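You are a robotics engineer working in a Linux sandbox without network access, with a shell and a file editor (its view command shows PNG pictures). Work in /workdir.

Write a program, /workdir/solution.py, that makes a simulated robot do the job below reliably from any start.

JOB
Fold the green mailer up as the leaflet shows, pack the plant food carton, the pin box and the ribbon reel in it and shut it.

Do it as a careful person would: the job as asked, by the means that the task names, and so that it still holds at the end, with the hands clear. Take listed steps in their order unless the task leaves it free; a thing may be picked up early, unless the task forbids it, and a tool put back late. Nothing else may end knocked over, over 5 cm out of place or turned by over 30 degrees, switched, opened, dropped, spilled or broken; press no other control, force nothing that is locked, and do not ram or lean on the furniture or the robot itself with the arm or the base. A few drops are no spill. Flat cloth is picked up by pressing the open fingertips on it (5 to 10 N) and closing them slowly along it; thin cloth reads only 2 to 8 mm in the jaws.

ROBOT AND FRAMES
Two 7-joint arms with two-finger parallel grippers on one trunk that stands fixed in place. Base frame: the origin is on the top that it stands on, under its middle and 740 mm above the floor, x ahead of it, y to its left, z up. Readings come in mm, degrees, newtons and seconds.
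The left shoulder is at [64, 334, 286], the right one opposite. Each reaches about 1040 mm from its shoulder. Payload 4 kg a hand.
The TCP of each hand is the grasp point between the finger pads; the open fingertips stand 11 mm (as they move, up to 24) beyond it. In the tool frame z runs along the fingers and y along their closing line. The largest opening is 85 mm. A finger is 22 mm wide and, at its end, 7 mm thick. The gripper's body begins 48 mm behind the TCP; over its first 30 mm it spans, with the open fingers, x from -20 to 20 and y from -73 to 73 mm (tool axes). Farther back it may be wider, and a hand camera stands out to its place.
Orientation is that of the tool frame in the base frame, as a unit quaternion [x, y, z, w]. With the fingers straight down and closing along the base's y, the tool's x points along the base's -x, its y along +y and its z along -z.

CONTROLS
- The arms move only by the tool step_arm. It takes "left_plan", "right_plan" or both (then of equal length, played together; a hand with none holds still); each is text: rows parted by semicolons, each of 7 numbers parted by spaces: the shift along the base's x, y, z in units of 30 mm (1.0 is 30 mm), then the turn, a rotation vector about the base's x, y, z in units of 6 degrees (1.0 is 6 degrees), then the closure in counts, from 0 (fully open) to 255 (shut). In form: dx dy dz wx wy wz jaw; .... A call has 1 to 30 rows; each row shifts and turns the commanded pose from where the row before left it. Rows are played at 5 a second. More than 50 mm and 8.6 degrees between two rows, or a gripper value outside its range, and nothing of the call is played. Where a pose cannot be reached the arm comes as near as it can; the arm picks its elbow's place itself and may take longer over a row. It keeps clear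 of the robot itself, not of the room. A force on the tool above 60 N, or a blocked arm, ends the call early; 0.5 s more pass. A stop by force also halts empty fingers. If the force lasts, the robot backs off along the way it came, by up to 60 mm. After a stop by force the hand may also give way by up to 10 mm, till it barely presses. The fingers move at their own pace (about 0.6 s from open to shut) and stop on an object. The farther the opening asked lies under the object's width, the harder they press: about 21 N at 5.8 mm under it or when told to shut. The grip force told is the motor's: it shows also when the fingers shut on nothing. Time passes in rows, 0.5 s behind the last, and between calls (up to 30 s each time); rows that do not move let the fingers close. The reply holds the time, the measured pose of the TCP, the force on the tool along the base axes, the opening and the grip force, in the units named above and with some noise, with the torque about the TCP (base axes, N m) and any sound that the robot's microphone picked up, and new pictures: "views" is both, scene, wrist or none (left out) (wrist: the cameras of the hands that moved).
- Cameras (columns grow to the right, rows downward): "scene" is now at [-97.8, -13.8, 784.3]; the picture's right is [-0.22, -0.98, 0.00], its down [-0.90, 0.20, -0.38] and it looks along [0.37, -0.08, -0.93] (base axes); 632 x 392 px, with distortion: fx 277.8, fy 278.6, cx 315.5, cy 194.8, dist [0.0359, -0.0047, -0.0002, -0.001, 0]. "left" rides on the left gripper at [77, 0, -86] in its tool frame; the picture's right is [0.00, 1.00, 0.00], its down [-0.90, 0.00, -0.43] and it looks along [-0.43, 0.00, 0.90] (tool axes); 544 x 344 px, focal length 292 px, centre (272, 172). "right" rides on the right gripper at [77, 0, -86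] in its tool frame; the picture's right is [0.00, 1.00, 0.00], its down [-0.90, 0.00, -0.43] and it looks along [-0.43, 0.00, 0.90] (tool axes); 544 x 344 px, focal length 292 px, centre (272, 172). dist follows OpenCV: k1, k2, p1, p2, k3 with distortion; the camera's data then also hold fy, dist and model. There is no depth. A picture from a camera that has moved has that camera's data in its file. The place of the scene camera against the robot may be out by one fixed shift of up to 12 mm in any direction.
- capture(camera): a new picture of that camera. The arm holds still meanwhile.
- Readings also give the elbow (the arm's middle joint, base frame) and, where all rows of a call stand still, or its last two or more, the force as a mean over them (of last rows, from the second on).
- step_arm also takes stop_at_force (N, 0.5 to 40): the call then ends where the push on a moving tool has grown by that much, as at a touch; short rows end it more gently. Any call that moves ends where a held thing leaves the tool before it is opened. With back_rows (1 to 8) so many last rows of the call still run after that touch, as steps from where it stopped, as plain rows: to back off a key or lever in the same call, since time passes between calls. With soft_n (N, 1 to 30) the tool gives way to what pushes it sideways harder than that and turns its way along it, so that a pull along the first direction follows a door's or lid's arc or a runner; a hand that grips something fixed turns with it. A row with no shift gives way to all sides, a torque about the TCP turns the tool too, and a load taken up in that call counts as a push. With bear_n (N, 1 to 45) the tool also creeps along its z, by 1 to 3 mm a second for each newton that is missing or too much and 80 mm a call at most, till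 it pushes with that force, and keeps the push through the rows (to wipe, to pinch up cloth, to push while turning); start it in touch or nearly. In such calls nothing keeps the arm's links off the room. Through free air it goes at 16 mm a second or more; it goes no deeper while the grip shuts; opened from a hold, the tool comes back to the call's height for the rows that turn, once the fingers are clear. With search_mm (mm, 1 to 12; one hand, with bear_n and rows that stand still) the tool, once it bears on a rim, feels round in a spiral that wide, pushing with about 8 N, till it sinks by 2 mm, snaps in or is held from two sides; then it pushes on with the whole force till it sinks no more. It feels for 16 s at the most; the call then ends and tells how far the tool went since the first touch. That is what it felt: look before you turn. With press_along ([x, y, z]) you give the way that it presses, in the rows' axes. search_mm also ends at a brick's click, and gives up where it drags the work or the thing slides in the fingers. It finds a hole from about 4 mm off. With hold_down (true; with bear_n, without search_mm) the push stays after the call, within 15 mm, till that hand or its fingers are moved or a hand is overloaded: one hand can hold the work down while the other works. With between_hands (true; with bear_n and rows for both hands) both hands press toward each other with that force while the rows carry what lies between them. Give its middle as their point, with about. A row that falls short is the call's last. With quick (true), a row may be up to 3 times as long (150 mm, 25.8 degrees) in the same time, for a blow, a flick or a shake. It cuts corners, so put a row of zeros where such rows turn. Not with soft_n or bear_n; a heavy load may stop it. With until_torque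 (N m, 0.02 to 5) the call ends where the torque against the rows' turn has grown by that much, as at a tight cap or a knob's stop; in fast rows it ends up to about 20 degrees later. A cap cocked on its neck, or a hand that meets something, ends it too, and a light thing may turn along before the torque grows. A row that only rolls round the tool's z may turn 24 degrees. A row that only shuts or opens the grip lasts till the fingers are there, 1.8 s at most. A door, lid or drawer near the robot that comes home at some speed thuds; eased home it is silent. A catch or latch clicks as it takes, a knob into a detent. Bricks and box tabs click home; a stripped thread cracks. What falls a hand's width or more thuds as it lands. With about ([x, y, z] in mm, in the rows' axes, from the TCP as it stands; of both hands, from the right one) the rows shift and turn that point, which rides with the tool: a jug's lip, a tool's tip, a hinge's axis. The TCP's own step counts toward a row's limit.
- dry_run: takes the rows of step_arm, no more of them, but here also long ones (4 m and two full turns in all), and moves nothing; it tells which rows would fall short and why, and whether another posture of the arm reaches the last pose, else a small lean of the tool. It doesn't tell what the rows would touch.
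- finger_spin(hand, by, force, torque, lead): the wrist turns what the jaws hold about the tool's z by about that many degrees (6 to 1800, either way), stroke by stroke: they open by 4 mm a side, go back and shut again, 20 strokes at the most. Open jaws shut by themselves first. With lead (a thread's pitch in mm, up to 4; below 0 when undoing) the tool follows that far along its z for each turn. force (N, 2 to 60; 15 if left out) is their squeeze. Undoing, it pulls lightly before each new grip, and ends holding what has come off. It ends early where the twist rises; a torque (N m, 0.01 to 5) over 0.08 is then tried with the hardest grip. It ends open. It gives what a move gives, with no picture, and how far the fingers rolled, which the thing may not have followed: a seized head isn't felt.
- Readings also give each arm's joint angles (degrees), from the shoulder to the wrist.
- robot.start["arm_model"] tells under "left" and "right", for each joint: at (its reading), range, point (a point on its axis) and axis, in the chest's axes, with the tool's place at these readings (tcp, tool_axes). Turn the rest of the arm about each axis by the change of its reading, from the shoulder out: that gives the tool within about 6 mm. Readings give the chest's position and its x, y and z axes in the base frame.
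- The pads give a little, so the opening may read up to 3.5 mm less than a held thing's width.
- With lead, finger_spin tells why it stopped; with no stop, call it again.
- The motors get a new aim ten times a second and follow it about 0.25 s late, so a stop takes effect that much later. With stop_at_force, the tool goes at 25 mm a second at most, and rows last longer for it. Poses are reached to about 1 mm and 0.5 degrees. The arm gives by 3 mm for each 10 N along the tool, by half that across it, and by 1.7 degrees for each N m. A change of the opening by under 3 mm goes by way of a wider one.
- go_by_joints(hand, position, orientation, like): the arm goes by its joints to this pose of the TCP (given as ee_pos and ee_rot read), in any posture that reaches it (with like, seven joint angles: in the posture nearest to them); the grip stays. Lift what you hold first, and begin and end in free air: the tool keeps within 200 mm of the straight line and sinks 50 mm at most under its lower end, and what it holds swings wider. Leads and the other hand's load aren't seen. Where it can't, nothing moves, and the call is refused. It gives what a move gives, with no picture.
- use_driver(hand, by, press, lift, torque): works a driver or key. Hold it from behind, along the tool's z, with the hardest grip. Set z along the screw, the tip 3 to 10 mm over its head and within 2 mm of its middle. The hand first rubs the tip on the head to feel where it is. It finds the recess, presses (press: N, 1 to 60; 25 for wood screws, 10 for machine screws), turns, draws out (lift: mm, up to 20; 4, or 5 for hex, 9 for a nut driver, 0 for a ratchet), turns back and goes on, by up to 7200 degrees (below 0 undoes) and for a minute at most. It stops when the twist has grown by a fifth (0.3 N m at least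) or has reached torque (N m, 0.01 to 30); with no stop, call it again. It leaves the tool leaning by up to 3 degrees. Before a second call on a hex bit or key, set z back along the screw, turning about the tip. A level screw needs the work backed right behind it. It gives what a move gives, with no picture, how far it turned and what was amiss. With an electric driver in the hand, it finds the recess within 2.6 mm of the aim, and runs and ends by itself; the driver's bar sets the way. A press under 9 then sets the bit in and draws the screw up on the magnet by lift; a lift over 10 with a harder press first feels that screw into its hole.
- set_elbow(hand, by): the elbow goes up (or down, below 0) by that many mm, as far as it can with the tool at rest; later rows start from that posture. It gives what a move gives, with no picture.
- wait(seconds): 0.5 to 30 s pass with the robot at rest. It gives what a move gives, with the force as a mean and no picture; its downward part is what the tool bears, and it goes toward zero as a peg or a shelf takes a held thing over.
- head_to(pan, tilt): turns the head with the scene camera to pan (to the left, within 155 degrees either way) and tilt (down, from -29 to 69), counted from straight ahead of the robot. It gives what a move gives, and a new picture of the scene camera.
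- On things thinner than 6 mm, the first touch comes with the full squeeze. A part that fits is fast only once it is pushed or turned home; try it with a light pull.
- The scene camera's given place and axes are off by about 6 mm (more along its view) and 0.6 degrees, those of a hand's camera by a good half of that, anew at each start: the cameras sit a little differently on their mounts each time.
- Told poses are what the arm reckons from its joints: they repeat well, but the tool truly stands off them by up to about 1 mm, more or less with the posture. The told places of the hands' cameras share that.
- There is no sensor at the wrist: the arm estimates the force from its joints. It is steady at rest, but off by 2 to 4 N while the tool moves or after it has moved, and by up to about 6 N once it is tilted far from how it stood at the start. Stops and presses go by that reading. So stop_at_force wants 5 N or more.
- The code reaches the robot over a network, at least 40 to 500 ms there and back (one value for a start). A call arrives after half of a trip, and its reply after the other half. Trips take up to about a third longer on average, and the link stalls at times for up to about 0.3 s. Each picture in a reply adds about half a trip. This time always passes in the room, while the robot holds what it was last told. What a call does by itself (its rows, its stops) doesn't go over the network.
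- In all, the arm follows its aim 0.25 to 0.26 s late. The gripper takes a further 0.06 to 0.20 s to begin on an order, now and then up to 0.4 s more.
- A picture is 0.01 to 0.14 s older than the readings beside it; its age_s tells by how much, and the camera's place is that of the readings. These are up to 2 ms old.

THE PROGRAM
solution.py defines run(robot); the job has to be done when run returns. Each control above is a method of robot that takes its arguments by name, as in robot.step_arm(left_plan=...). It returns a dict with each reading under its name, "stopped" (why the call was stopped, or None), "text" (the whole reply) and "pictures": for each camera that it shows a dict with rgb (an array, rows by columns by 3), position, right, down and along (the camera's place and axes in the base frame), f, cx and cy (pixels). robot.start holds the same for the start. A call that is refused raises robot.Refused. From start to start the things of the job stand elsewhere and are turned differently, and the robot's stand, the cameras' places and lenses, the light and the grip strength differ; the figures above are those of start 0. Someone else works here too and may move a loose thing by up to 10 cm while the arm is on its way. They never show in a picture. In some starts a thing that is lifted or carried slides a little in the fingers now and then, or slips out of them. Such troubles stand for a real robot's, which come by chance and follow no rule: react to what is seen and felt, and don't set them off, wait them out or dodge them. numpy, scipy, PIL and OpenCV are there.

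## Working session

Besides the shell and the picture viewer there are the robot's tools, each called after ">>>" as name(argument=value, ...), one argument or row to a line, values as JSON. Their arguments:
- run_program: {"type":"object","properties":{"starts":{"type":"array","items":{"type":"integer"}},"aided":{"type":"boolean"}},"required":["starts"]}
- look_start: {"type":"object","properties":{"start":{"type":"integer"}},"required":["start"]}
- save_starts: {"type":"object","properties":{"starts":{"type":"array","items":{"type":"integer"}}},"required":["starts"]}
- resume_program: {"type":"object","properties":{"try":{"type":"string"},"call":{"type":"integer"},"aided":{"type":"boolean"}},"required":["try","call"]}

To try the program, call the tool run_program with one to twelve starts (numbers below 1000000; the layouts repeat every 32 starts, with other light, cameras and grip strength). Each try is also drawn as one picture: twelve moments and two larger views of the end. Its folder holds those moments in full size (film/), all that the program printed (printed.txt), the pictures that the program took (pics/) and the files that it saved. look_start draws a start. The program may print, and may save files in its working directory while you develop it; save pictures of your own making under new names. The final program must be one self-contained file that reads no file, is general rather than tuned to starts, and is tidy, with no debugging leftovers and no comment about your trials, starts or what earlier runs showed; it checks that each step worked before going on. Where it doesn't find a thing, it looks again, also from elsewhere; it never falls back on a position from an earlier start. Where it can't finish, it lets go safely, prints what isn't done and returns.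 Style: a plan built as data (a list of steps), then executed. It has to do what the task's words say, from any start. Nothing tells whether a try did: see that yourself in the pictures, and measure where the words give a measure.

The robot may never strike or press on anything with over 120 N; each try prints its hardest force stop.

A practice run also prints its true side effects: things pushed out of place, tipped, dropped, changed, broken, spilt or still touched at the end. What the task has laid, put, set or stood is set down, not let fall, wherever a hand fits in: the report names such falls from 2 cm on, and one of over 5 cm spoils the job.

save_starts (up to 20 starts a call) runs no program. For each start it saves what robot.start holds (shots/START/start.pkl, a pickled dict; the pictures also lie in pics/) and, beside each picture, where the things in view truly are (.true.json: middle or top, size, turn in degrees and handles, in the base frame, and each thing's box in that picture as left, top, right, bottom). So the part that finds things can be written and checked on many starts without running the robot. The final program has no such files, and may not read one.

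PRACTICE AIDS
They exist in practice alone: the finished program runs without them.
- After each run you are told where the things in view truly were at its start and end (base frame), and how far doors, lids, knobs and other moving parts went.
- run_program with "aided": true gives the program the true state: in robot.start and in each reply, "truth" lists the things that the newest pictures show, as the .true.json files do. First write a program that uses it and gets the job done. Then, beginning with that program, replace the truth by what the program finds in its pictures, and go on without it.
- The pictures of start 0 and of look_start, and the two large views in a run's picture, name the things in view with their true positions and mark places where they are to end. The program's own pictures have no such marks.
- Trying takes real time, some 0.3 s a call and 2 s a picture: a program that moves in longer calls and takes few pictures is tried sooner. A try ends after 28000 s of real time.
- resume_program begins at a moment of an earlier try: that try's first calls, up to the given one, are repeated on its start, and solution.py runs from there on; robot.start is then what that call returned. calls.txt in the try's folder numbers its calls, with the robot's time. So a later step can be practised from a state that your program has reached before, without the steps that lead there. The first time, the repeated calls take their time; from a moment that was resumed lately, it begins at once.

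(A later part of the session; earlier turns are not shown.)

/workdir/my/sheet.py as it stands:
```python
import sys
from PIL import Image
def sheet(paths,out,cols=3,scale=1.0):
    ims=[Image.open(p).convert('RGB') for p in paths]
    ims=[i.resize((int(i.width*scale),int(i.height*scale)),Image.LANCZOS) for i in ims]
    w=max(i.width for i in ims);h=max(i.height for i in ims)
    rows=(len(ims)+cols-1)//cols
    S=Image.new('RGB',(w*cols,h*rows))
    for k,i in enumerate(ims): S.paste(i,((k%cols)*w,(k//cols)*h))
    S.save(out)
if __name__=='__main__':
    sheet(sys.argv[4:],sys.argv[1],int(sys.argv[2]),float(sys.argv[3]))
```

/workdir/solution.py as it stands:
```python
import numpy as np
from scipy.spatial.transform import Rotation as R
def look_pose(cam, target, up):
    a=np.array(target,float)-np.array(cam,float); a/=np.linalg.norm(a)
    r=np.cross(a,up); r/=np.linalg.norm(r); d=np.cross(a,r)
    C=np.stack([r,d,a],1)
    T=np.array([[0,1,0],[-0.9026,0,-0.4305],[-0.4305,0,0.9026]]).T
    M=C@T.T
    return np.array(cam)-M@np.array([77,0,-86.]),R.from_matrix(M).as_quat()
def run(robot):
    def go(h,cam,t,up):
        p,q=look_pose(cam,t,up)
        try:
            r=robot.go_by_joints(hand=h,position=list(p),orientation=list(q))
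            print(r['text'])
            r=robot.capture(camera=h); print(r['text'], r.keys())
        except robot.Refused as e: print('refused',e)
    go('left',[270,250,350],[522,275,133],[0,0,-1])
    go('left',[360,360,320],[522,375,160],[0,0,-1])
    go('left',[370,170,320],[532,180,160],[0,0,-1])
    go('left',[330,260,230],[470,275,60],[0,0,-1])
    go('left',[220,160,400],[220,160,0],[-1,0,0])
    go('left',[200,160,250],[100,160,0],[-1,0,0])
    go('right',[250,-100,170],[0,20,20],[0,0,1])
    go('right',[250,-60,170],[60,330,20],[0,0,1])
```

View /workdir/my/a.png

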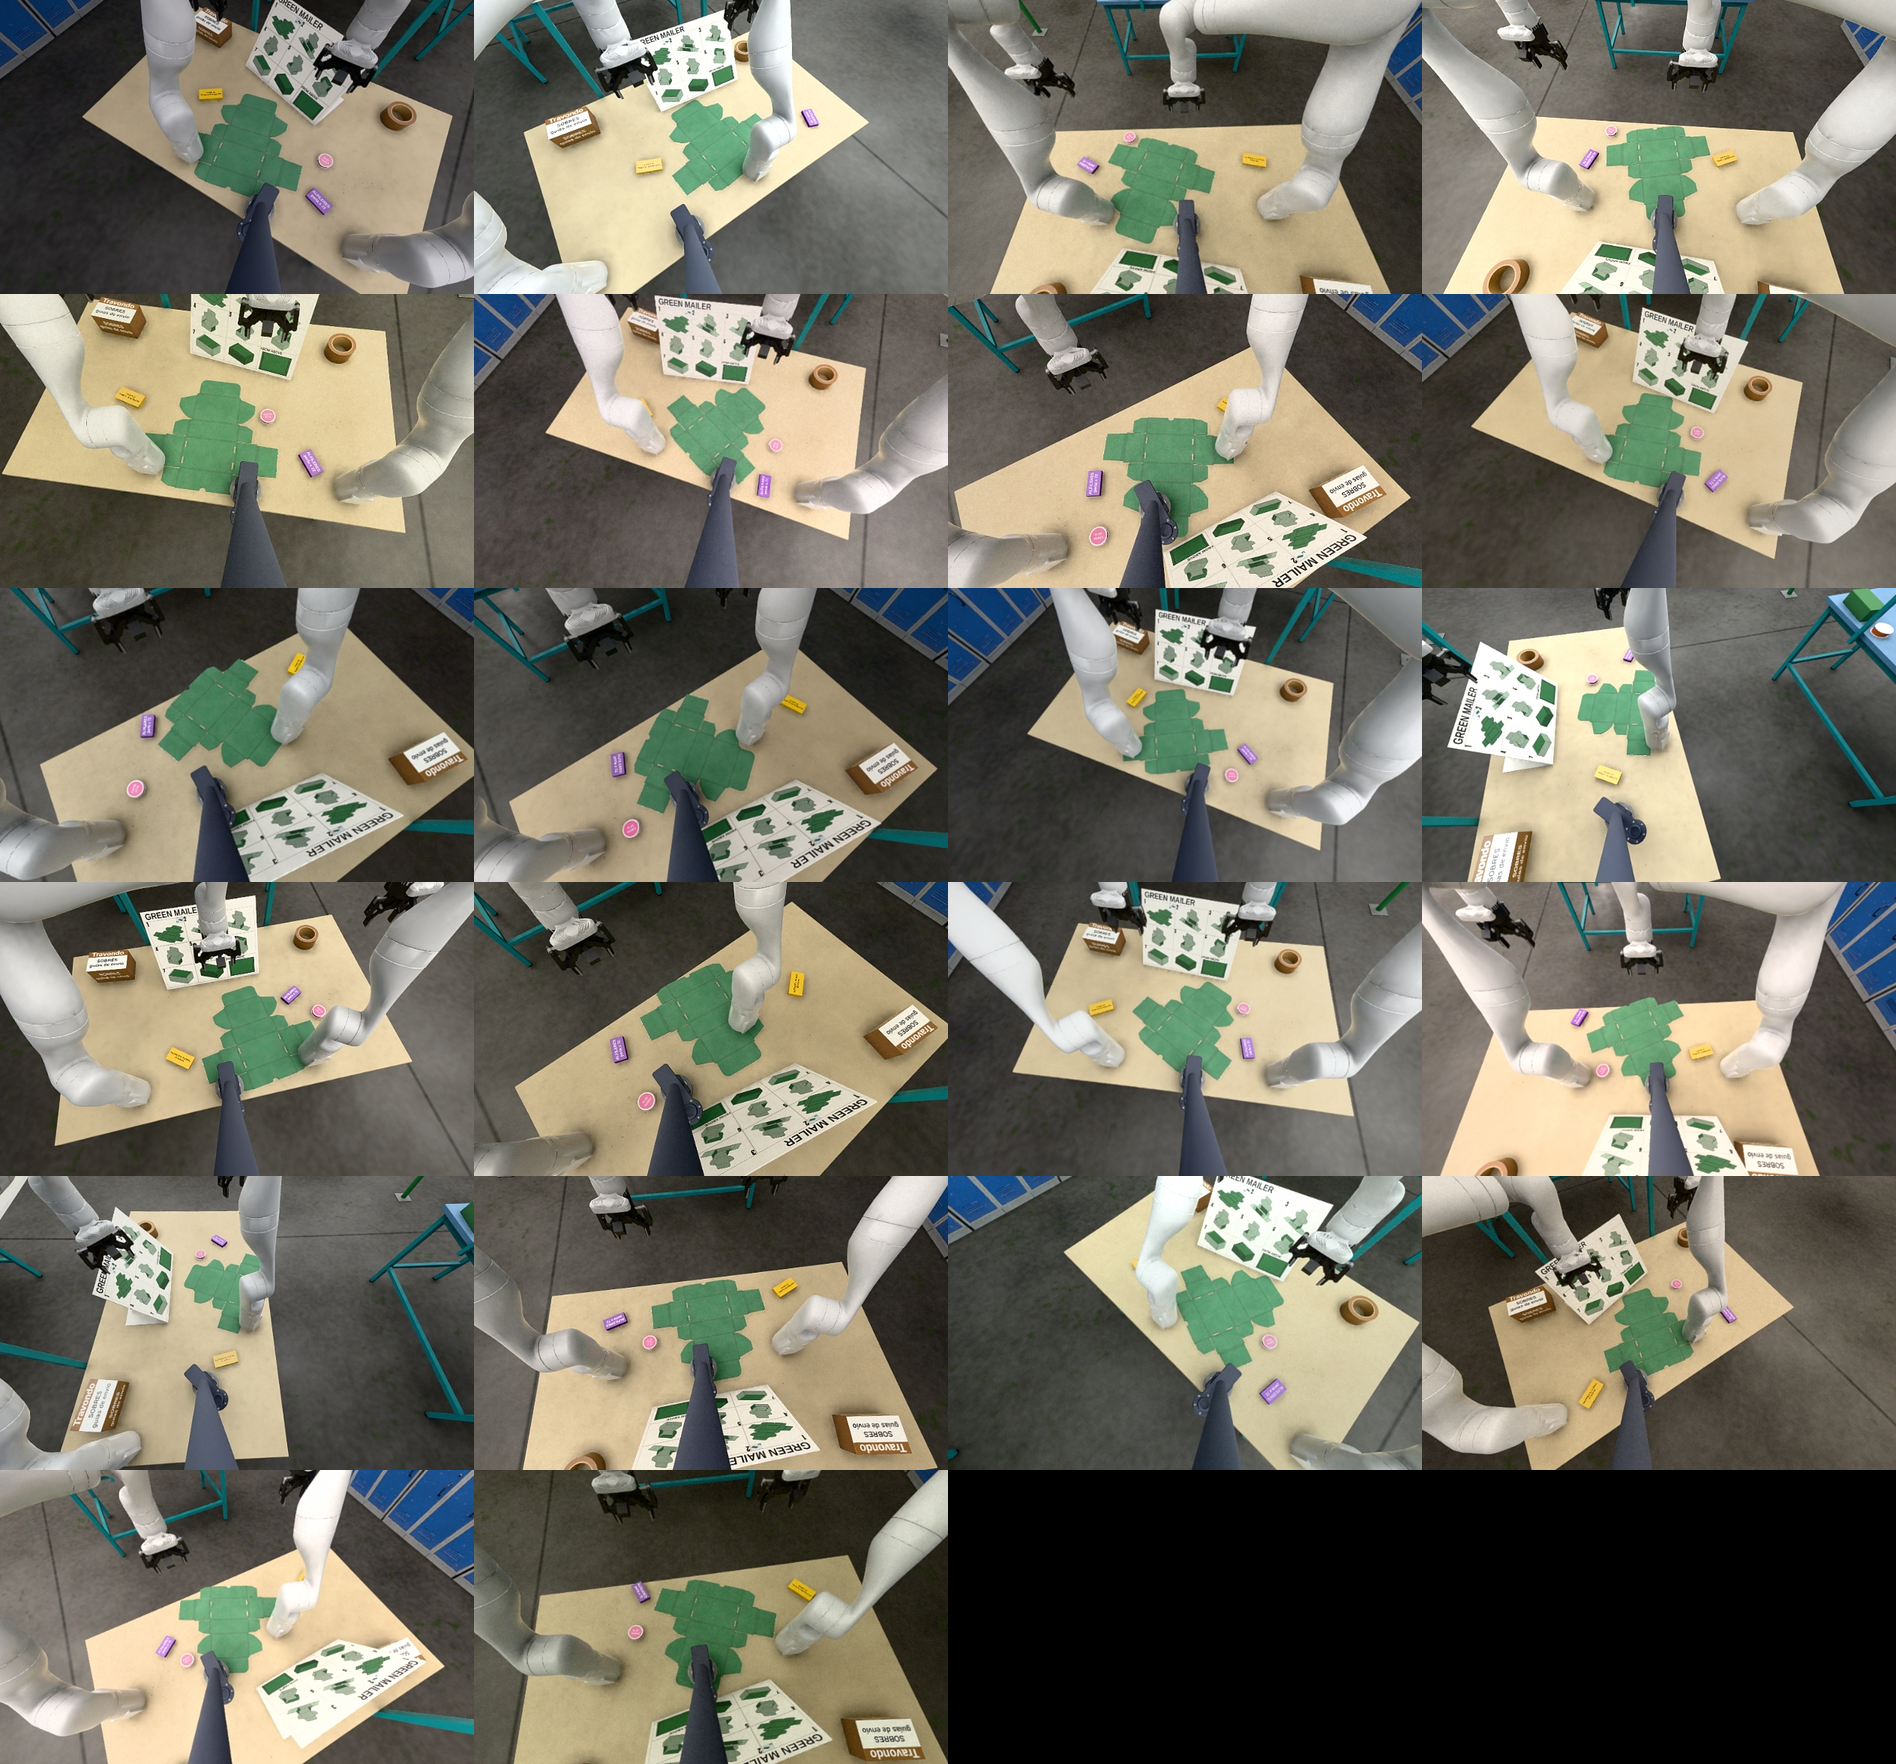

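>>> run_program(
  starts=[4],
  aided=true,
)

```text
start 4: the program ran to its end; ended at 48 s after 16 calls; force stops 0; side effects: none; picture: runs/003_start4/film.png
truly, at the start (base frame, mm): green mailer middle [77.0, 152.0, 2.0], turned -86.0 degrees; plant food carton middle [274.0, 437.0, 8.0], turned 3.0 degrees; green mailer inside top [81.0, 153.0, 3.0], turned -86.0 degrees; pin box middle [16.0, -197.0, 8.0], turned -39.0 degrees; ribbon reel middle [221.0, -61.0, 8.0], turned -45.0 degrees; envelope box middle [570.0, 650.0, 40.0], turned -96.0 degrees; green mailer right lid wing middle [263.0, 56.0, 2.0], turned to 0.0 degrees (shut 90.0, open 0.0); green mailer tuck flap middle [343.0, 169.0, 2.0], turned to -0.0 degrees (shut 90.0, open 0.0); green mailer lid middle [257.0, 164.0, 2.0], turned to -0.0 degrees (shut 90.0, open 0.0); green mailer right back ear middle [173.0, 43.0, 2.0], turned to 0.0 degrees (shut 90.0, open 0.0); leaflet middle [522.0, 275.0, 133.0], turned -83.0 degrees; green mailer back wall middle [168.0, 158.0, 2.0], turned to -0.0 degrees (shut 90.0, open 0.0); green mailer right wall top middle [87.0, -13.0, 2.0], turned to 0.0 degrees (shut 90.0, open 0.0); green mailer right outer wall middle [85.0, 25.0, 2.0], turned to -0.0 degrees (shut 90.0, open 0.0); green mailer right inner wall middle [89.0, -50.0, 2.0], turned to 0.0 degrees (shut 90.0, open 0.0); green mailer left lid wing middle [250.0, 271.0, 2.0], turned to 0.0 degrees (shut 90.0, open 0.0)
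truly, at the end (base frame, mm): green mailer middle [77.0, 152.0, 2.0], turned -86.0 degrees; plant food carton middle [274.0, 437.0, 8.0], turned 3.0 degrees; green mailer inside top [81.0, 153.0, 3.0], turned -86.0 degrees; pin box middle [16.0, -197.0, 8.0], turned -39.0 degrees; ribbon reel middle [221.0, -61.0, 8.0], turned -45.0 degrees; green mailer right back ear middle [173.0, 43.0, 2.0], turned to 0.0 degrees (shut 90.0, open 0.0); green mailer right lid wing middle [263.0, 56.0, 2.0], turned to 0.0 degrees (shut 90.0, open 0.0); green mailer back wall middle [168.0, 158.0, 2.0], turned to -0.0 degrees (shut 90.0, open 0.0); green mailer lid middle [257.0, 164.0, 2.0], turned to -0.0 degrees (shut 90.0, open 0.0); green mailer right outer wall middle [85.0, 25.0, 2.0], turned to -0.0 degrees (shut 90.0, open 0.0); green mailer right wall top middle [87.0, -13.0, 2.0], turned to 0.0 degrees (shut 90.0, open 0.0); green mailer right inner wall middle [89.0, -50.0, 2.0], turned to 0.0 degrees (shut 90.0, open 0.0); green mailer left back ear middle [159.0, 273.0, 2.0], turned to 0.0 degrees (shut 90.0, open 0.0); green mailer left lid wing middle [250.0, 271.0, 2.0], turned to 0.0 degrees (shut 90.0, open 0.0); green mailer tuck flap middle [343.0, 169.0, 2.0], turned to -0.0 degrees (shut 90.0, open 0.0); green mailer left outer wall middle [69.0, 280.0, 2.0], turned to -0.0 degrees (shut 90.0, open 0.0)
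truly, parts that move: green mailer right lid wing turns from 90 (shut) to 0 (open) degrees: 0 at the start, 0 to 0 on the way, 0 at the end; green mailer tuck flap turns from 90 (shut) to 0 (open) degrees: -0 at the start, -0 to -0 on the way, -0 at the end; green mailer lid turns from 90 (shut) to 0 (open) degrees: -0 at the start, -0 to -0 on the way, -0 at the end; green mailer right back ear turns from 90 (shut) to 0 (open) degrees: 0 at the start, 0 to 0 on the way, 0 at the end; green mailer back wall turns from 90 (shut) to 0 (open) degrees: -0 at the start, -0 to -0 on the way, -0 at the end; green mailer right wall top turns from 90 (shut) to 0 (open) degrees: 0 at the start, 0 to 0 on the way, 0 at the end; green mailer right outer wall turns from 90 (shut) to 0 (open) degrees: -0 at the start, -0 to -0 on the way, -0 at the end; green mailer right inner wall turns from 90 (shut) to 0 (open) degrees: 0 at the start, 0 to 0 on the way, 0 at the end
 [0.0, 1.0, 0.0], [0.0, 0.0, 1.0]]
head pan, tilt: [5.1, 71.6]
taken dict_keys(['stopped', 'text', 'taken', 'truth', 'pictures'])
clock: 27.2
left_ee_pos: [188.5, 159.7, 134.8]
left_ee_rot: [0.0, 0.916, 0.0, -0.4]
left_wrist_force: [0.1, 1.2, 2.7]
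left_torque: [-0.29, -0.34, 0.18]
left_grip_width: 85.2
left_gripper_force: 0.0
left_joint angles: [-18.1, 72.5, -81.6, 114.6, 28.6, 77.6, 98.4]
left_elbow: [436.0, 465.1, 417.8]
right_ee_pos: [375.9, 6.9, 274.4]
right_ee_rot: [0.0, 1.0, 0.0, 0.002]
right_wrist_force: [-0.2, 1.8, -0.4]
right_torque: [-0.27, -0.03, 0.06]
right_grip_width: 85.2
right_gripper_force: 0.0
right_joint angles: [46.7, 22.4, 0.0, 84.4, 0.2, 73.1, 133.2]
right_elbow: [173.9, -217.1, 675.0]
chest position: [0.1, -0.1, 285.7]
chest axes: [[1.0, 0.0, 0.0], [0.0, 1.0, 0.0], [0.0, 0.0, 1.0]]
head pan, tilt: [5.1, 71.6]
taken dict_keys(['stopped', 'text', 'taken', 'truth', 'pictures'])
clock: 31.4
left_ee_pos: [189.2, 159.8, 134.7]
left_ee_rot: [0.0, 0.916, 0.0, -0.4]
left_wrist_force: [-0.5, 1.6, 1.6]
left_torque: [-0.33, -0.19, 0.27]
left_grip_width: 85.2
left_gripper_force: 0.1
left_joint angles: [-18.2, 72.6, -81.6, 114.5, 28.6, 77.7, 98.5]
left_elbow: [436.0, 465.1, 417.8]
right_ee_pos: [176.3, -64.8, 88.6]
right_ee_rot: [0.161, 0.707, 0.155, -0.671]
right_wrist_force: [-2.5, -2.2, -3.7]
right_torque: [0.43, 0.35, -0.59]
right_grip_width: 85.2
right_gripper_force: 0.0
right_joint angles: [-11.1, 84.5, -42.7, 104.4, -13.4, 67.9, 140.6]
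right_elbow: [468.9, -418.0, 330.0]
chest position: [0.1, -0.1, 285.7]
chest axes: [[1.0, 0.0, 0.0], [0.0, 1.0, 0.0], [0.0, 0.0, 1.0]]
head pan, tilt: [5.1, 71.6]
taken dict_keys(['stopped', 'text', 'taken', 'truth', 'pictures'])
clock: 47.6
left_ee_pos: [189.2, 159.8, 134.8]
left_ee_rot: [0.0, 0.916, 0.0, -0.4]
left_wrist_force: [-0.2, 0.6, 1.2]
left_torque: [-0.21, -0.11, 0.14]
left_grip_width: 85.2
left_gripper_force: 0.1
left_joint angles: [-18.2, 72.6, -81.6, 114.5, 28.6, 77.7, 98.5]
left_elbow: [436.0, 465.1, 417.8]
right_ee_pos: [208.7, 24.5, 103.1]
right_ee_rot: [-0.351, -0.565, -0.397, 0.632]
right_wrist_force: [-2.6, -2.4, -2.4]
right_torque: [0.27, 0.32, -0.33]
right_grip_width: 85.2
right_gripper_force: 0.0
right_joint angles: [16.2, 80.1, 1.1, 122.4, -77.8, 93.3, -157.3]
right_elbow: [460.0, -219.9, 358.2]
chest position: [0.1, -0.1, 285.7]
chest axes: [[1.0, 0.0, 0.0], [0.0, 1.0, 0.0], [0.0, 0.0, 1.0]]
head pan, tilt: [5.1, 71.6]
taken dict_keys(['stopped', 'text', 'taken', 'truth', 'pictures'])
```

```bash
cd /workdir; ls runs/003_start4 runs/003_start4/*/; cat runs/003_start4/calls.txt; python3 my/sheet.py my/a.png 2 1.7 $(ls runs/003_start4/pics/*.png | grep -v 000_ | head -4); python3 my/sheet.py my/b.png 2 1.5 $(ls runs/003_start4/pics/*.png | grep -v 000_ | tail -4)
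```

```text
runs/003_start4:
calls.txt
film
film.png
pics
printed.txt
solution.py

runs/003_start4/film/:
00_0s.png
01_7s.png
02_7s.png
03_12s.png
04_12s.png
05_25s.png
06_25s.png
07_31s.png
08_31s.png
09_48s.png
10_48s.png
11_48s.png

runs/003_start4/pics/:
000_left.json
000_left.png
000_right.json
000_right.png
000_scene.json
000_scene.png
002_left.json
002_left.png
005_left.json
005_left.png
007_left.json
007_left.png
010_left.json
010_left.png
013_left.json
013_left.png
015_left.json
015_left.png
018_right.json
018_right.png
021_right.json
021_right.png
1 3.8 s go_by_joints
2 4.1 s capture
3 6.8 s go_by_joints
4 7.1 s capture
5 9.4 s go_by_joints
6 9.7 s capture
7 11.9 s go_by_joints
8 12.1 s capture
9 24.8 s go_by_joints
10 25.1 s capture
11 27.2 s go_by_joints
12 27.5 s capture
13 31.4 s go_by_joints
14 31.6 s capture
15 47.6 s go_by_joints
16 47.9 s capture
```

View /workdir/my/a.png

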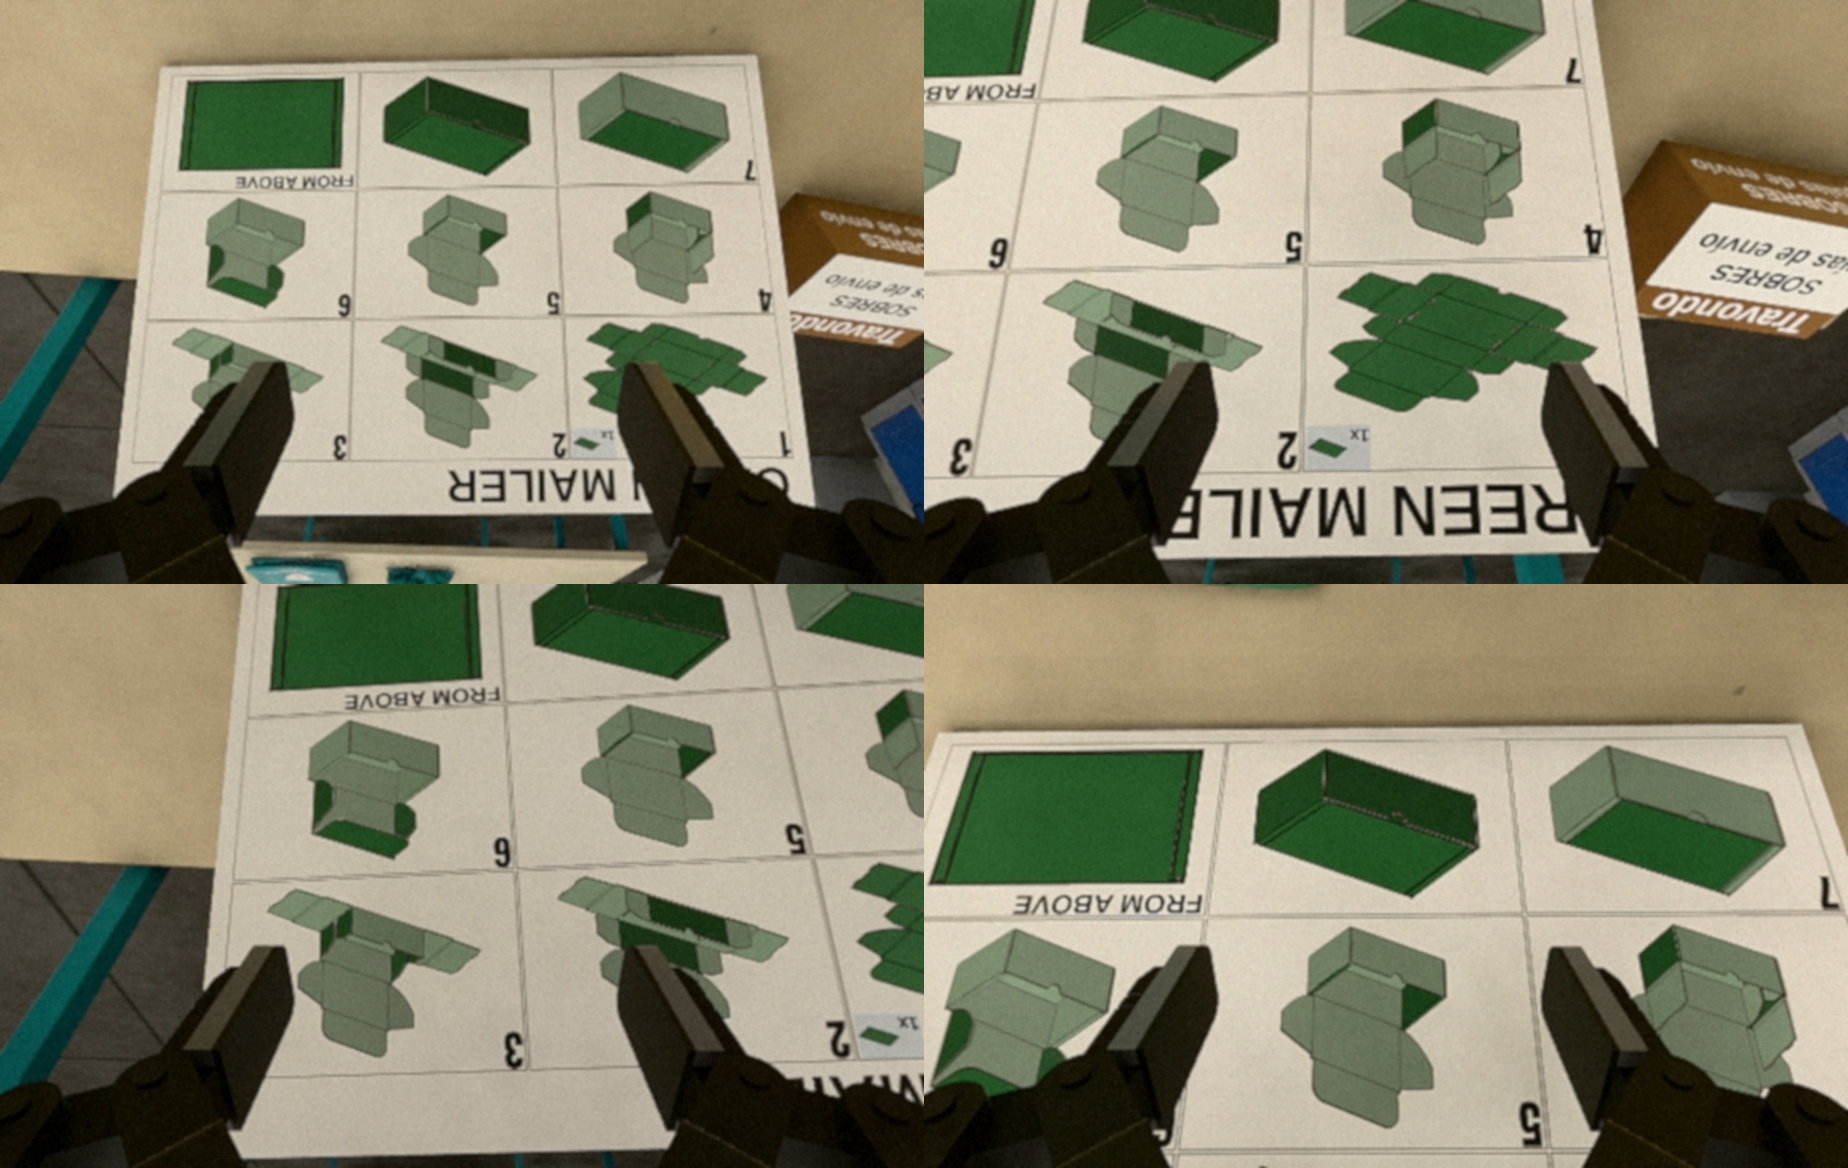

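View /workdir/my/b.png

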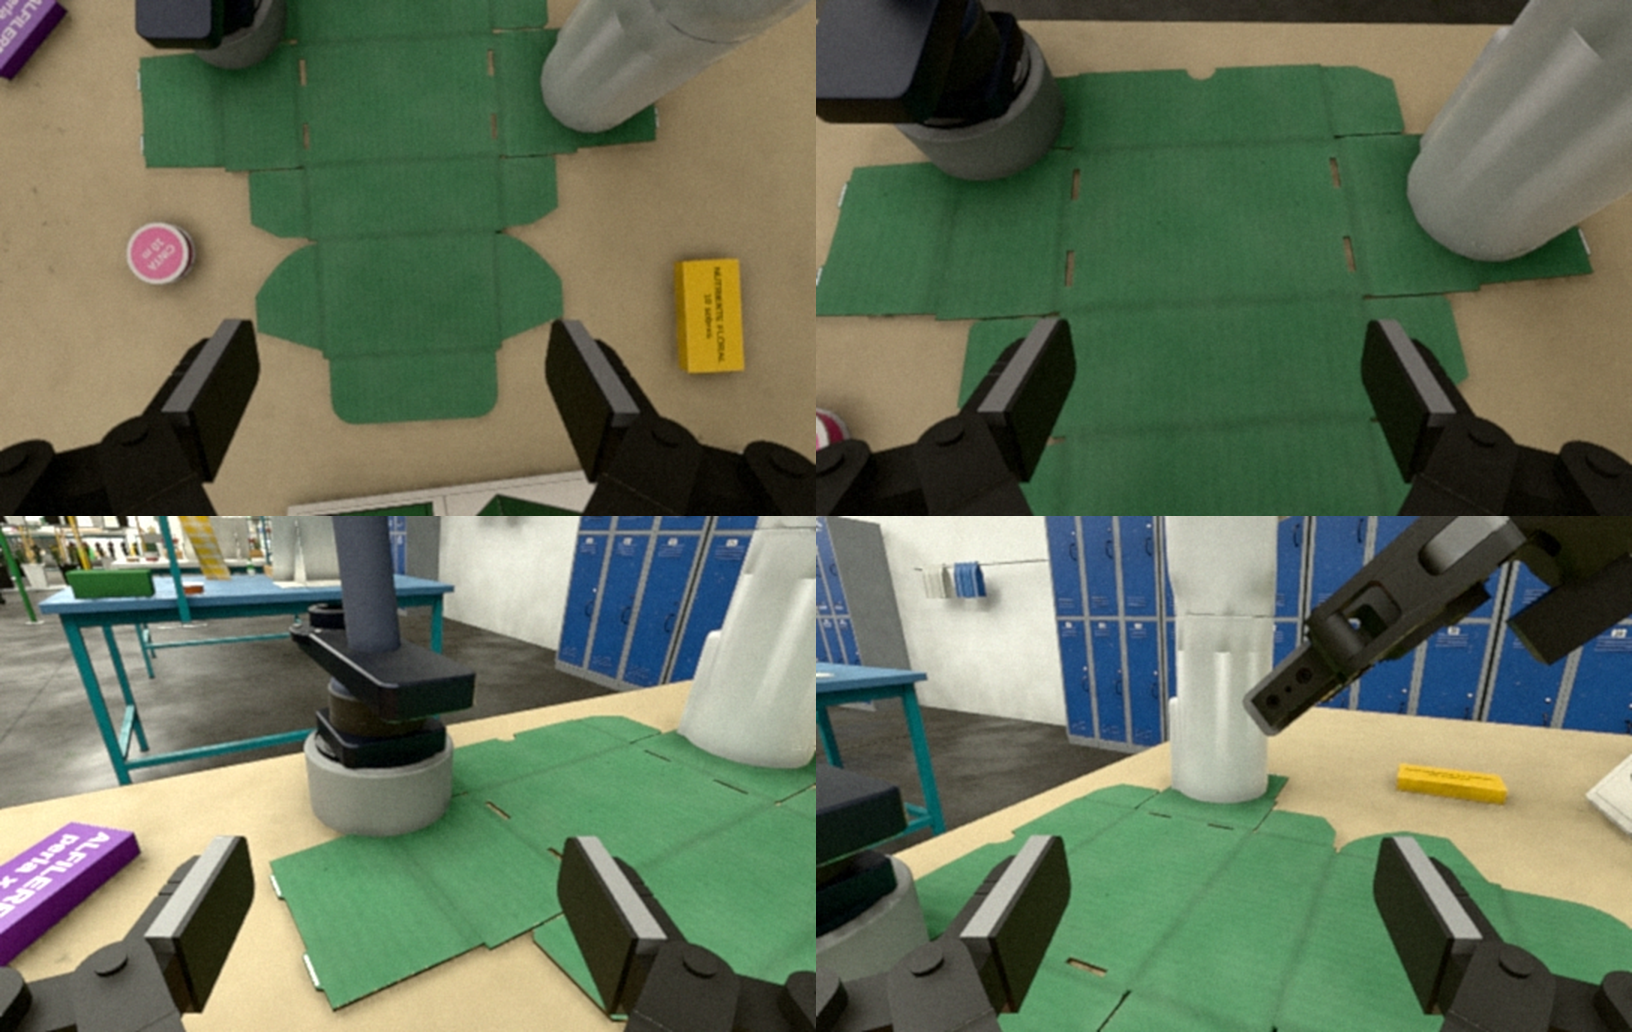

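View /workdir/runs/003_start4/film.png

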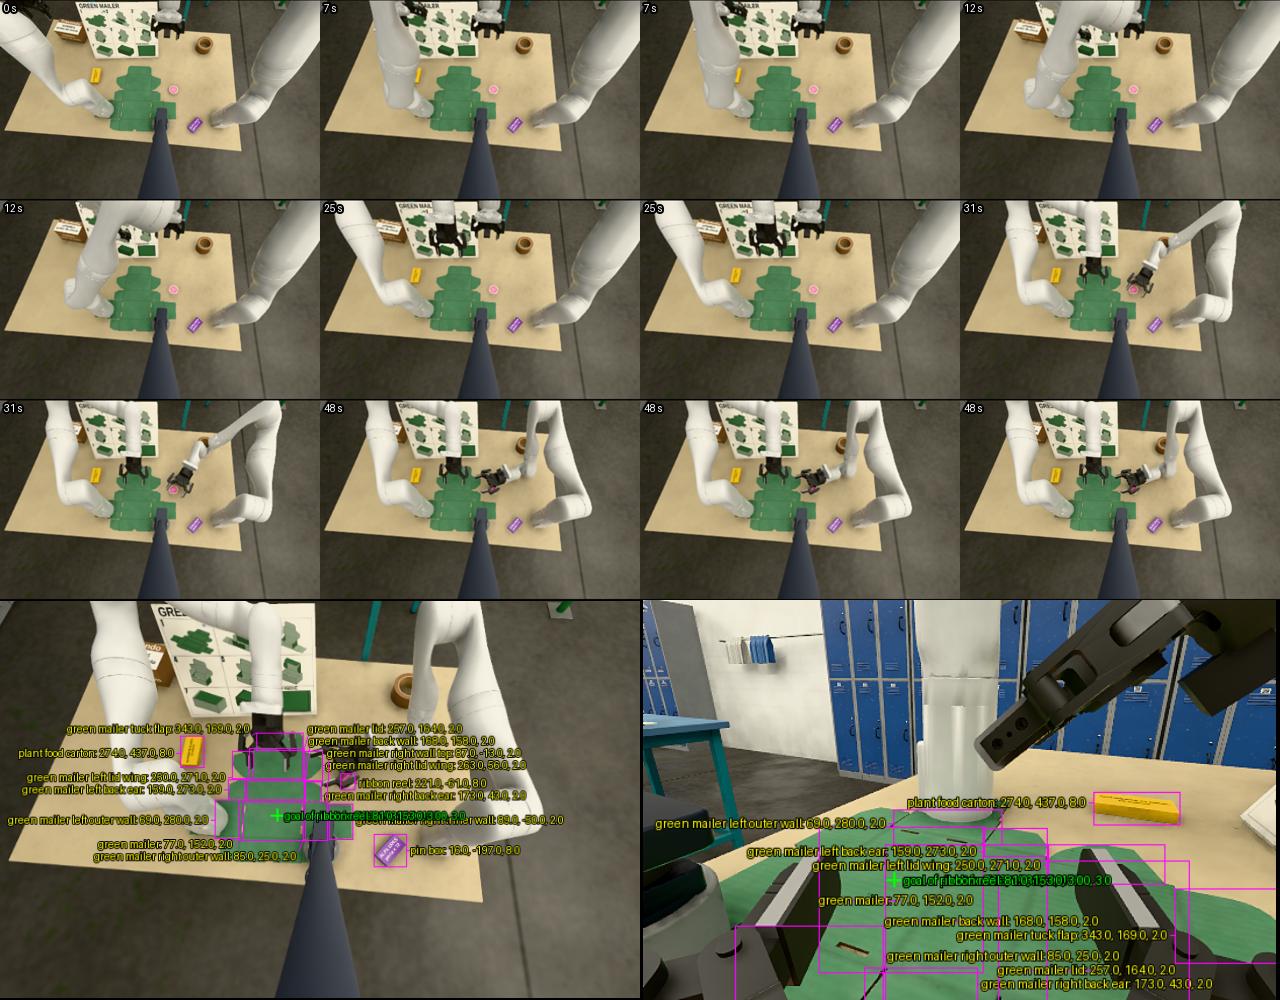

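```bash
cd /workdir; cat > my/geom.py <<'E'
import json,pickle,collections
import numpy as np, cv2
acc=collections.defaultdict(lambda: collections.defaultdict(list))
for s in range(32):
    T={}
    for c in ['scene','left','right']:
        for t in json.load(open(f'shots/{s}/pics/000_{c}.true.json'))['things']: T[t['name']]=t
    m=T['green mailer']; a=np.radians(m['yaw']); Rm=np.array([[np.cos(a),-np.sin(a),0],[np.sin(a),np.cos(a),0],[0,0,1]])
    c=np.array(m['centre']);c[2]=0
    for n,t in T.items():
        if 'moves' in t:
            for k in ['centre','pivot']: acc[n][k].append((np.array(t[k])-c)@Rm)
            acc[n]['axis'].append(np.array(t['axis'])@Rm)
            if 'handles' in t: acc[n]['h'].append((np.array(t['handles'][0])-c)@Rm)
        if 'inside' in n: acc[n]['top'].append((np.array(t['top'])-c)@Rm)
for n in sorted(acc): print(n[13:],{k:np.mean(v,0).round(1).tolist() for k,v in acc[n].items()})
# ortho
def ortho(png,c,yaw,sc=3):
    p=json.load(open(png[:-3]+'json')); im=cv2.imread(png)
    X,Y=np.meshgrid(np.arange(-260,260,1/sc),np.arange(320,-140,-1/sc))
    a=np.radians(yaw);P=np.stack([c[0]+X*np.cos(a)-Y*np.sin(a),c[1]+X*np.sin(a)+Y*np.cos(a),0*X+3],-1)-p['position']
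    z=P@p['along'];u=P@p['right']/z*p['f']+p['cx'];v=P@p['down']/z*p['f']+p['cy']
    o=cv2.remap(im,u.astype('f'),v.astype('f'),cv2.INTER_CUBIC)
    o=cv2.convertScaleAbs(o,alpha=1.4)
    for x in range(-260,260,20):
        cv2.putText(o,str(x),((x+260)*sc-10,12),0,0.4,(0,0,255))
        for y in range(-140,321,20):
            cv2.circle(o,((x+260)*sc,(320-y)*sc),1,(0,0,255),-1)
            if x==-260: cv2.putText(o,str(y),(2,(320-y)*sc),0,0.4,(0,0,255))
    return o
cv2.imwrite('my/a.png',ortho('runs/003_start4/pics/013_left.png',[77,152],-86.3))
E
python3 my/geom.py
```

```text
back wall {'centre': [0.0, 91.2, 2.0], 'pivot': [0.0, 56.5, 2.0], 'axis': [1.0, -0.0, 0.0]}
front wall {'centre': [-0.0, -90.9, 2.0], 'pivot': [0.1, -56.6, 2.0], 'axis': [-1.0, 0.0, 0.0]}
inside {'top': [0.1, 4.0, 3.0]}
left back ear {'centre': [-115.0, 89.5, 2.0], 'pivot': [-89.8, 91.6, 2.0], 'axis': [-0.0, 1.0, 0.0], 'h': [-134.5, 85.7, 2.0]}
left front ear {'centre': [-115.2, -89.8, 2.0], 'pivot': [-90.0, -91.7, 2.0], 'axis': [0.0, 1.0, 0.0], 'h': [-134.4, -85.8, 2.0]}
left inner wall {'centre': [-203.1, 0.1, 2.0], 'pivot': [-169.2, 0.2, 2.0], 'axis': [0.0, 1.0, 0.0], 'h': [-229.3, 0.1, 2.0]}
left lid wing {'centre': [-107.6, 180.4, 2.0], 'pivot': [-81.9, 178.9, 2.0], 'axis': [-0.0, 1.0, 0.0], 'h': [-133.9, 191.2, 2.0]}
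left outer wall {'centre': [-128.0, 0.0, 2.0], 'pivot': [-93.2, 0.0, 2.0], 'axis': [0.0, 1.0, 0.0]}
left wall top {'centre': [-165.8, 0.0, 2.0], 'pivot': [-162.3, 0.2, 2.0], 'axis': [0.0, 1.0, 0.0]}
lid {'centre': [-0.0, 180.6, 2.0], 'pivot': [0.1, 125.6, 2.0], 'axis': [1.0, 0.0, 0.0]}
right back ear {'centre': [115.1, 89.7, 2.0], 'pivot': [89.8, 91.9, 2.0], 'axis': [0.0, -1.0, 0.0], 'h': [134.2, 85.8, 2.0]}
right front ear {'centre': [115.1, -89.7, 2.0], 'pivot': [89.8, -91.9, 2.0], 'axis': [-0.0, -1.0, 0.0], 'h': [134.3, -86.0, 2.0]}
right inner wall {'centre': [203.1, 0.1, 2.0], 'pivot': [169.1, 0.0, 2.0], 'axis': [0.0, -1.0, 0.0], 'h': [229.2, 0.1, 2.0]}
right lid wing {'centre': [107.6, 180.5, 2.0], 'pivot': [81.9, 178.8, 2.0], 'axis': [0.0, -1.0, 0.0], 'h': [134.0, 191.3, 2.0]}
right outer wall {'centre': [128.0, -0.1, 2.0], 'pivot': [93.2, 0.0, 2.0], 'axis': [0.0, -1.0, 0.0]}
right wall top {'centre': [165.8, 0.1, 2.0], 'pivot': [162.2, 0.0, 2.0], 'axis': [0.0, -1.0, 0.0]}
tuck flap {'centre': [-0.1, 266.3, 2.0], 'pivot': [-0.1, 235.2, 2.0], 'axis': [1.0, 0.0, 0.0], 'h': [-0.1, 289.4, 2.0]}
```

View /workdir/my/a.png

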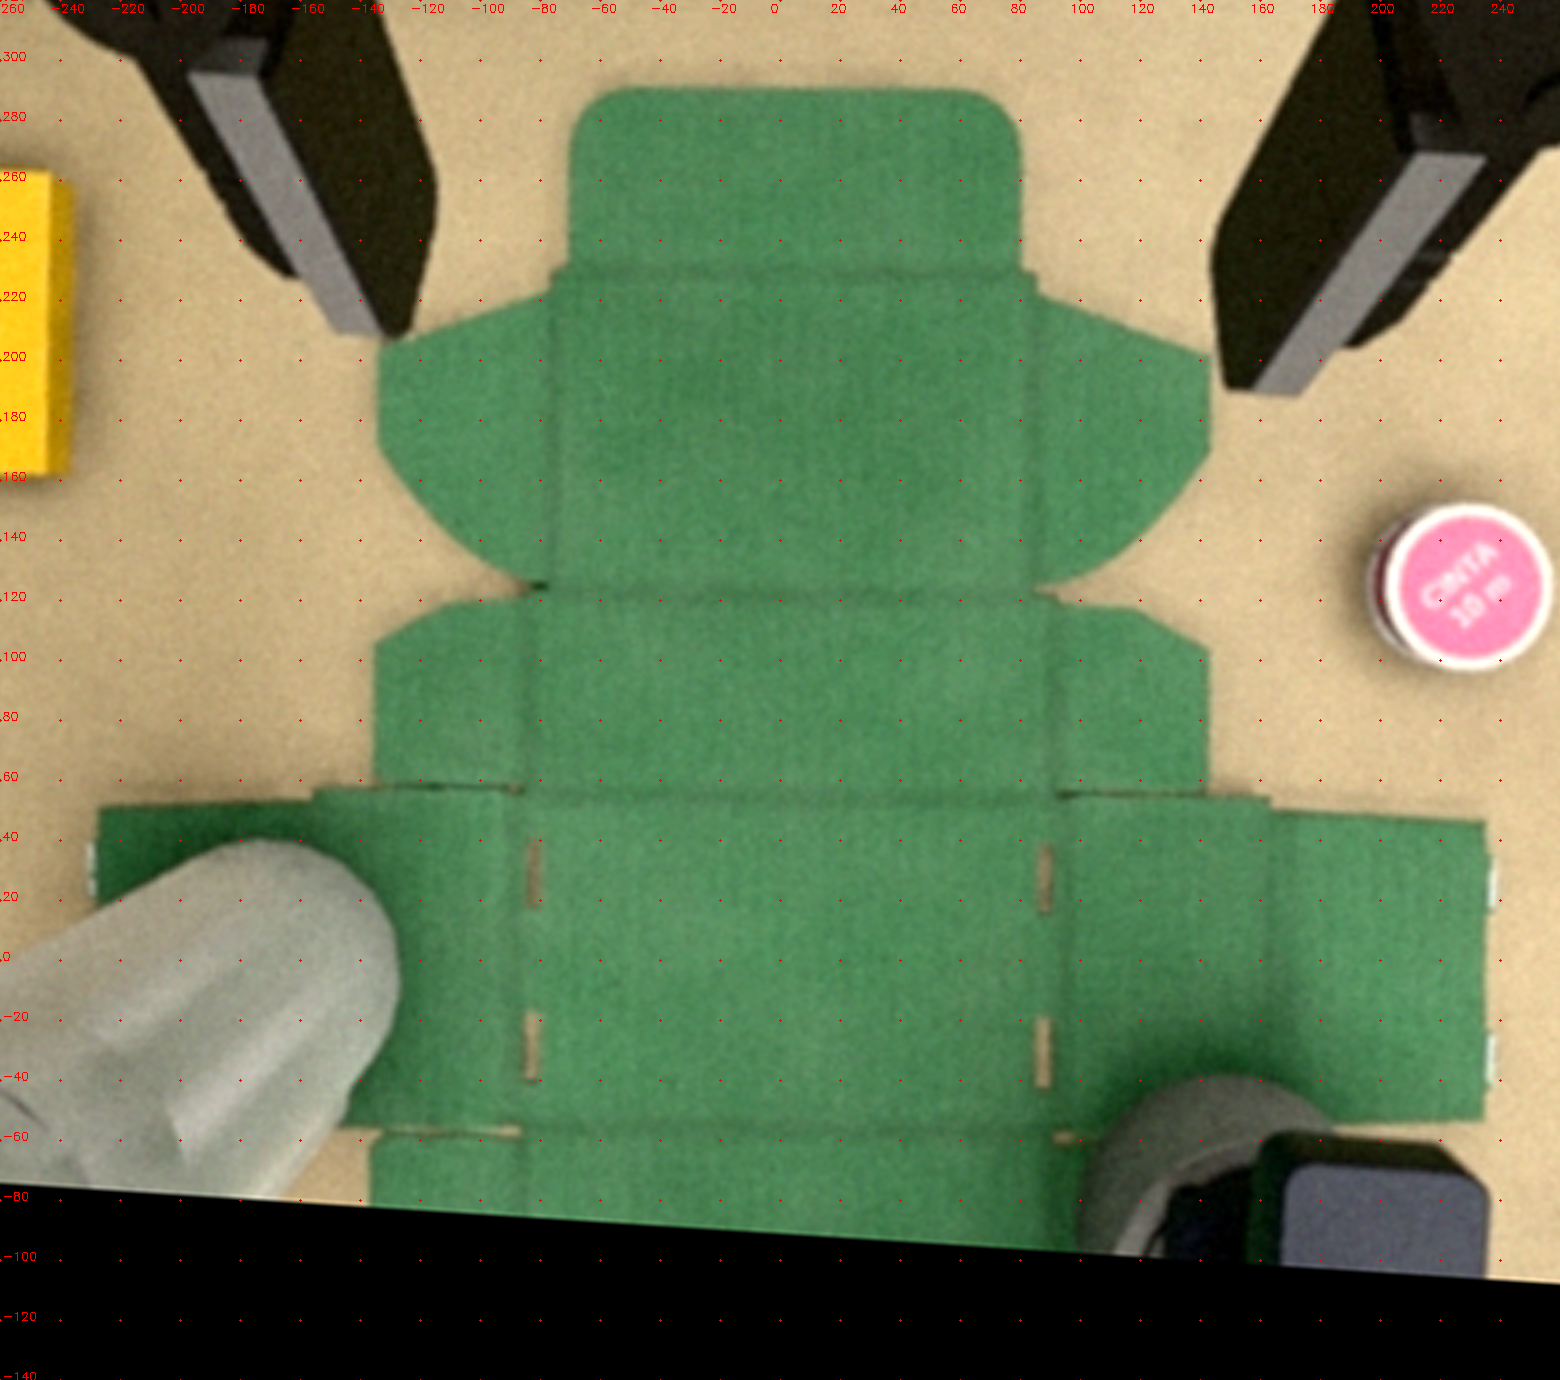

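```bash
cd /workdir
cat > my/lib0.py <<'E'
import numpy as np, json
from scipy.spatial.transform import Rotation as R, Slerp
def V(*a): return np.array(a,float)
def unit(v): v=np.array(v,float); return v/np.linalg.norm(v)
def Rz(d): return R.from_euler('z',d,degrees=True).as_matrix()
def Rx(d): return R.from_euler('x',d,degrees=True).as_matrix()
def Ry(d): return R.from_euler('y',d,degrees=True).as_matrix()
def sind(a): return np.sin(np.radians(a))
def cosd(a): return np.cos(np.radians(a))
def tool(z,x):
    z=unit(z); x=np.array(x,float); x=unit(x-z*(x@z)); return np.stack([x,np.cross(z,x),z],1)
def look_pose(cam, target, up):
    a=unit(np.array(target,float)-np.array(cam,float))
    r=unit(np.cross(a,up)); d=np.cross(a,r)
    M=np.stack([r,d,a],1)@np.array([[0,1,0],[-0.9026,0,-0.4305],[-0.4305,0,0.9026]])
    return np.array(cam)-M@np.array([77,0,-86.]),M
def tip_ext(w):
    return np.sqrt(57.15**2-(w/2-5.0)**2)-43.1+11
LOG=open('log.txt','w')
def log(*a): print(*a,file=LOG,flush=True)
class Rig:
    def __init__(s,robot):
        s.robot=robot; s.r=robot.start; s.cmd={}; s.jaw={}; s.T={}; s.n=0
        for h in('left','right'):
            s.sync(h); w=s.r[h+'_grip_width']; s.jaw[h]=255 if (w<2 or s.r[h+'_gripper_force']>5) else max(0,255*(1-w/85))
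        s.note(s.r)
    def note(s,r):
        for t in r.get('truth',[]) or []: s.T[t['name'].replace('green mailer ','')]=t
    def meas(s,h): return np.array(s.r[h+'_ee_pos']),R.from_quat(s.r[h+'_ee_rot']).as_matrix()
    def sync(s,h): s.cmd[h]=s.meas(h)
    def frame(s):
        m=s.T['green mailer']; s.o=V(m['centre'][0],m['centre'][1],0); s.M=Rz(m['yaw'])
    def W(s,tip,z=(0,0,-1),x=(0,1,0),w=0,n=None):
        M=s.M@tool(z,x); p=s.o+s.M@np.array(tip,float)-M[:,2]*tip_ext(max(w,0))
        return (p,M,float(np.clip(255*(1-w/85),0,255)),n)
    def rows(s,h,wps,v,w):
        p,M=s.cmd[h]; j=s.jaw[h]; out=[]
        for (q,N,k,n) in wps:
            rv=R.from_matrix(N@M.T).as_rotvec(degrees=True)
            n=max(n or 1,int(np.ceil(max(np.linalg.norm(q-p)/v,np.linalg.norm(rv)/w))))
            for i in range(n): out.append([*((q-p)/n/30),*(rv/n/6),j+(k-j)*(i+1)/n])
            p,M,j=q,N,k
        s.cmd[h]=(p,M); s.jaw[h]=j
        return out
    def go(s,tag='',left=None,right=None,v=30,w=7,**kw):
        P={h:s.rows(h,x,v,w) for h,x in(('left',left),('right',right)) if x}
        n=max(map(len,P.values()))
        for h in P: P[h]+=[[0]*6+[s.jaw[h]]]*(n-len(P[h]))
        for i in range(0,n,30):
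            a={h+'_plan':';'.join(' '.join(f'{x:.4f}' for x in r[:6])+f' {r[6]:.0f}' for r in P[h][i:i+30]) for h in P}
            s.r=s.robot.step_arm(**a,**kw); s.note(s.r); s.n+=1
            s.rep(tag)
            if s.r['stopped']: break
        if s.r['stopped'] or 'bear_n' in kw or 'soft_n' in kw:
            for h in P: s.sync(h)
        return s.r
    def rep(s,tag):
        r=s.r; o=f"{s.n} {tag} t={r['clock']}"
        for h in('left','right'):
            p,M=s.meas(h); w=r[h+'_grip_width']
            o+=f" | {h[0]} tip{((p+M[:,2]*tip_ext(w)-s.o)@s.M).round(1).tolist()} e{((p-s.cmd[h][0])@s.M).round(1).tolist()} F{(np.array(r[h+'_wrist_force'])@s.M).round(0).astype(int).tolist()} w{w:.0f}"
        ex={k:v for k,v in r.items() if v and k not in s.robot.start and k not in('truth','pictures')}
        log(o,r['stopped'] or '',ex or '')
    def joints(s,h,wp,like=None):
        kw={'like':like} if like else {}
        s.r=s.robot.go_by_joints(hand=h,position=list(wp[0]),orientation=list(R.from_matrix(wp[1]).as_quat()),**kw); s.n+=1; s.cmd[h]=wp[:2]; s.rep('joints'); s.sync(h)
    def see(s,cam='scene'):
        r=s.robot.capture(camera=cam); s.note(r); s.n+=1
        o=''
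        for t in r.get('truth',[]):
            n=t['name']
            if n=='green mailer': o=f"{t['centre']} yaw {t['yaw']} tilt {t['tilt']} "+o
            elif 'now' in t and abs(t['now'])>0: o+=''.join(w[0] for w in n.split()[2:]).upper()+f"={t['now']:.0f} "
        log(s.n,'SEE',o); return r
E
cat > my/e1.py <<'E'
def run(robot):
    g=Rig(robot); g.frame(); W=g.W
    x=(0,-1,0)
    g.go('above',right=[W((20,150,150),x=x,w=85),W((20,150,15),x=x,w=85)])
    g.go('touch',right=[W((20,150,-5),x=x,w=85,n=12)],stop_at_force=6)
    log(g.r['text'])
    g.go('still',right=[(*g.cmd['right'],0,3)])
    p,M=g.cmd['right']
    g.go('press',right=[(p-V(0,0,2),M,0,3)])
    g.go('still',right=[(*g.cmd['right'],0,3)])
    g.go('still',right=[(*g.cmd['right'],0,3)])
    for i in range(3):
        p,M=g.cmd['right']
        g.go('drag',right=[(p+V(10,0,0),M,0,3)])
        g.see()
    for i in range(3):
        p,M=g.cmd['right']
        g.go('drag',right=[(p+V(5,-20,0),Rz(-3)@M,0,5)],bear_n=10)
        g.see()
    log(g.r['text'])
E
cat my/lib0.py my/e1.py > solution.py
```

```text
(no output)
```

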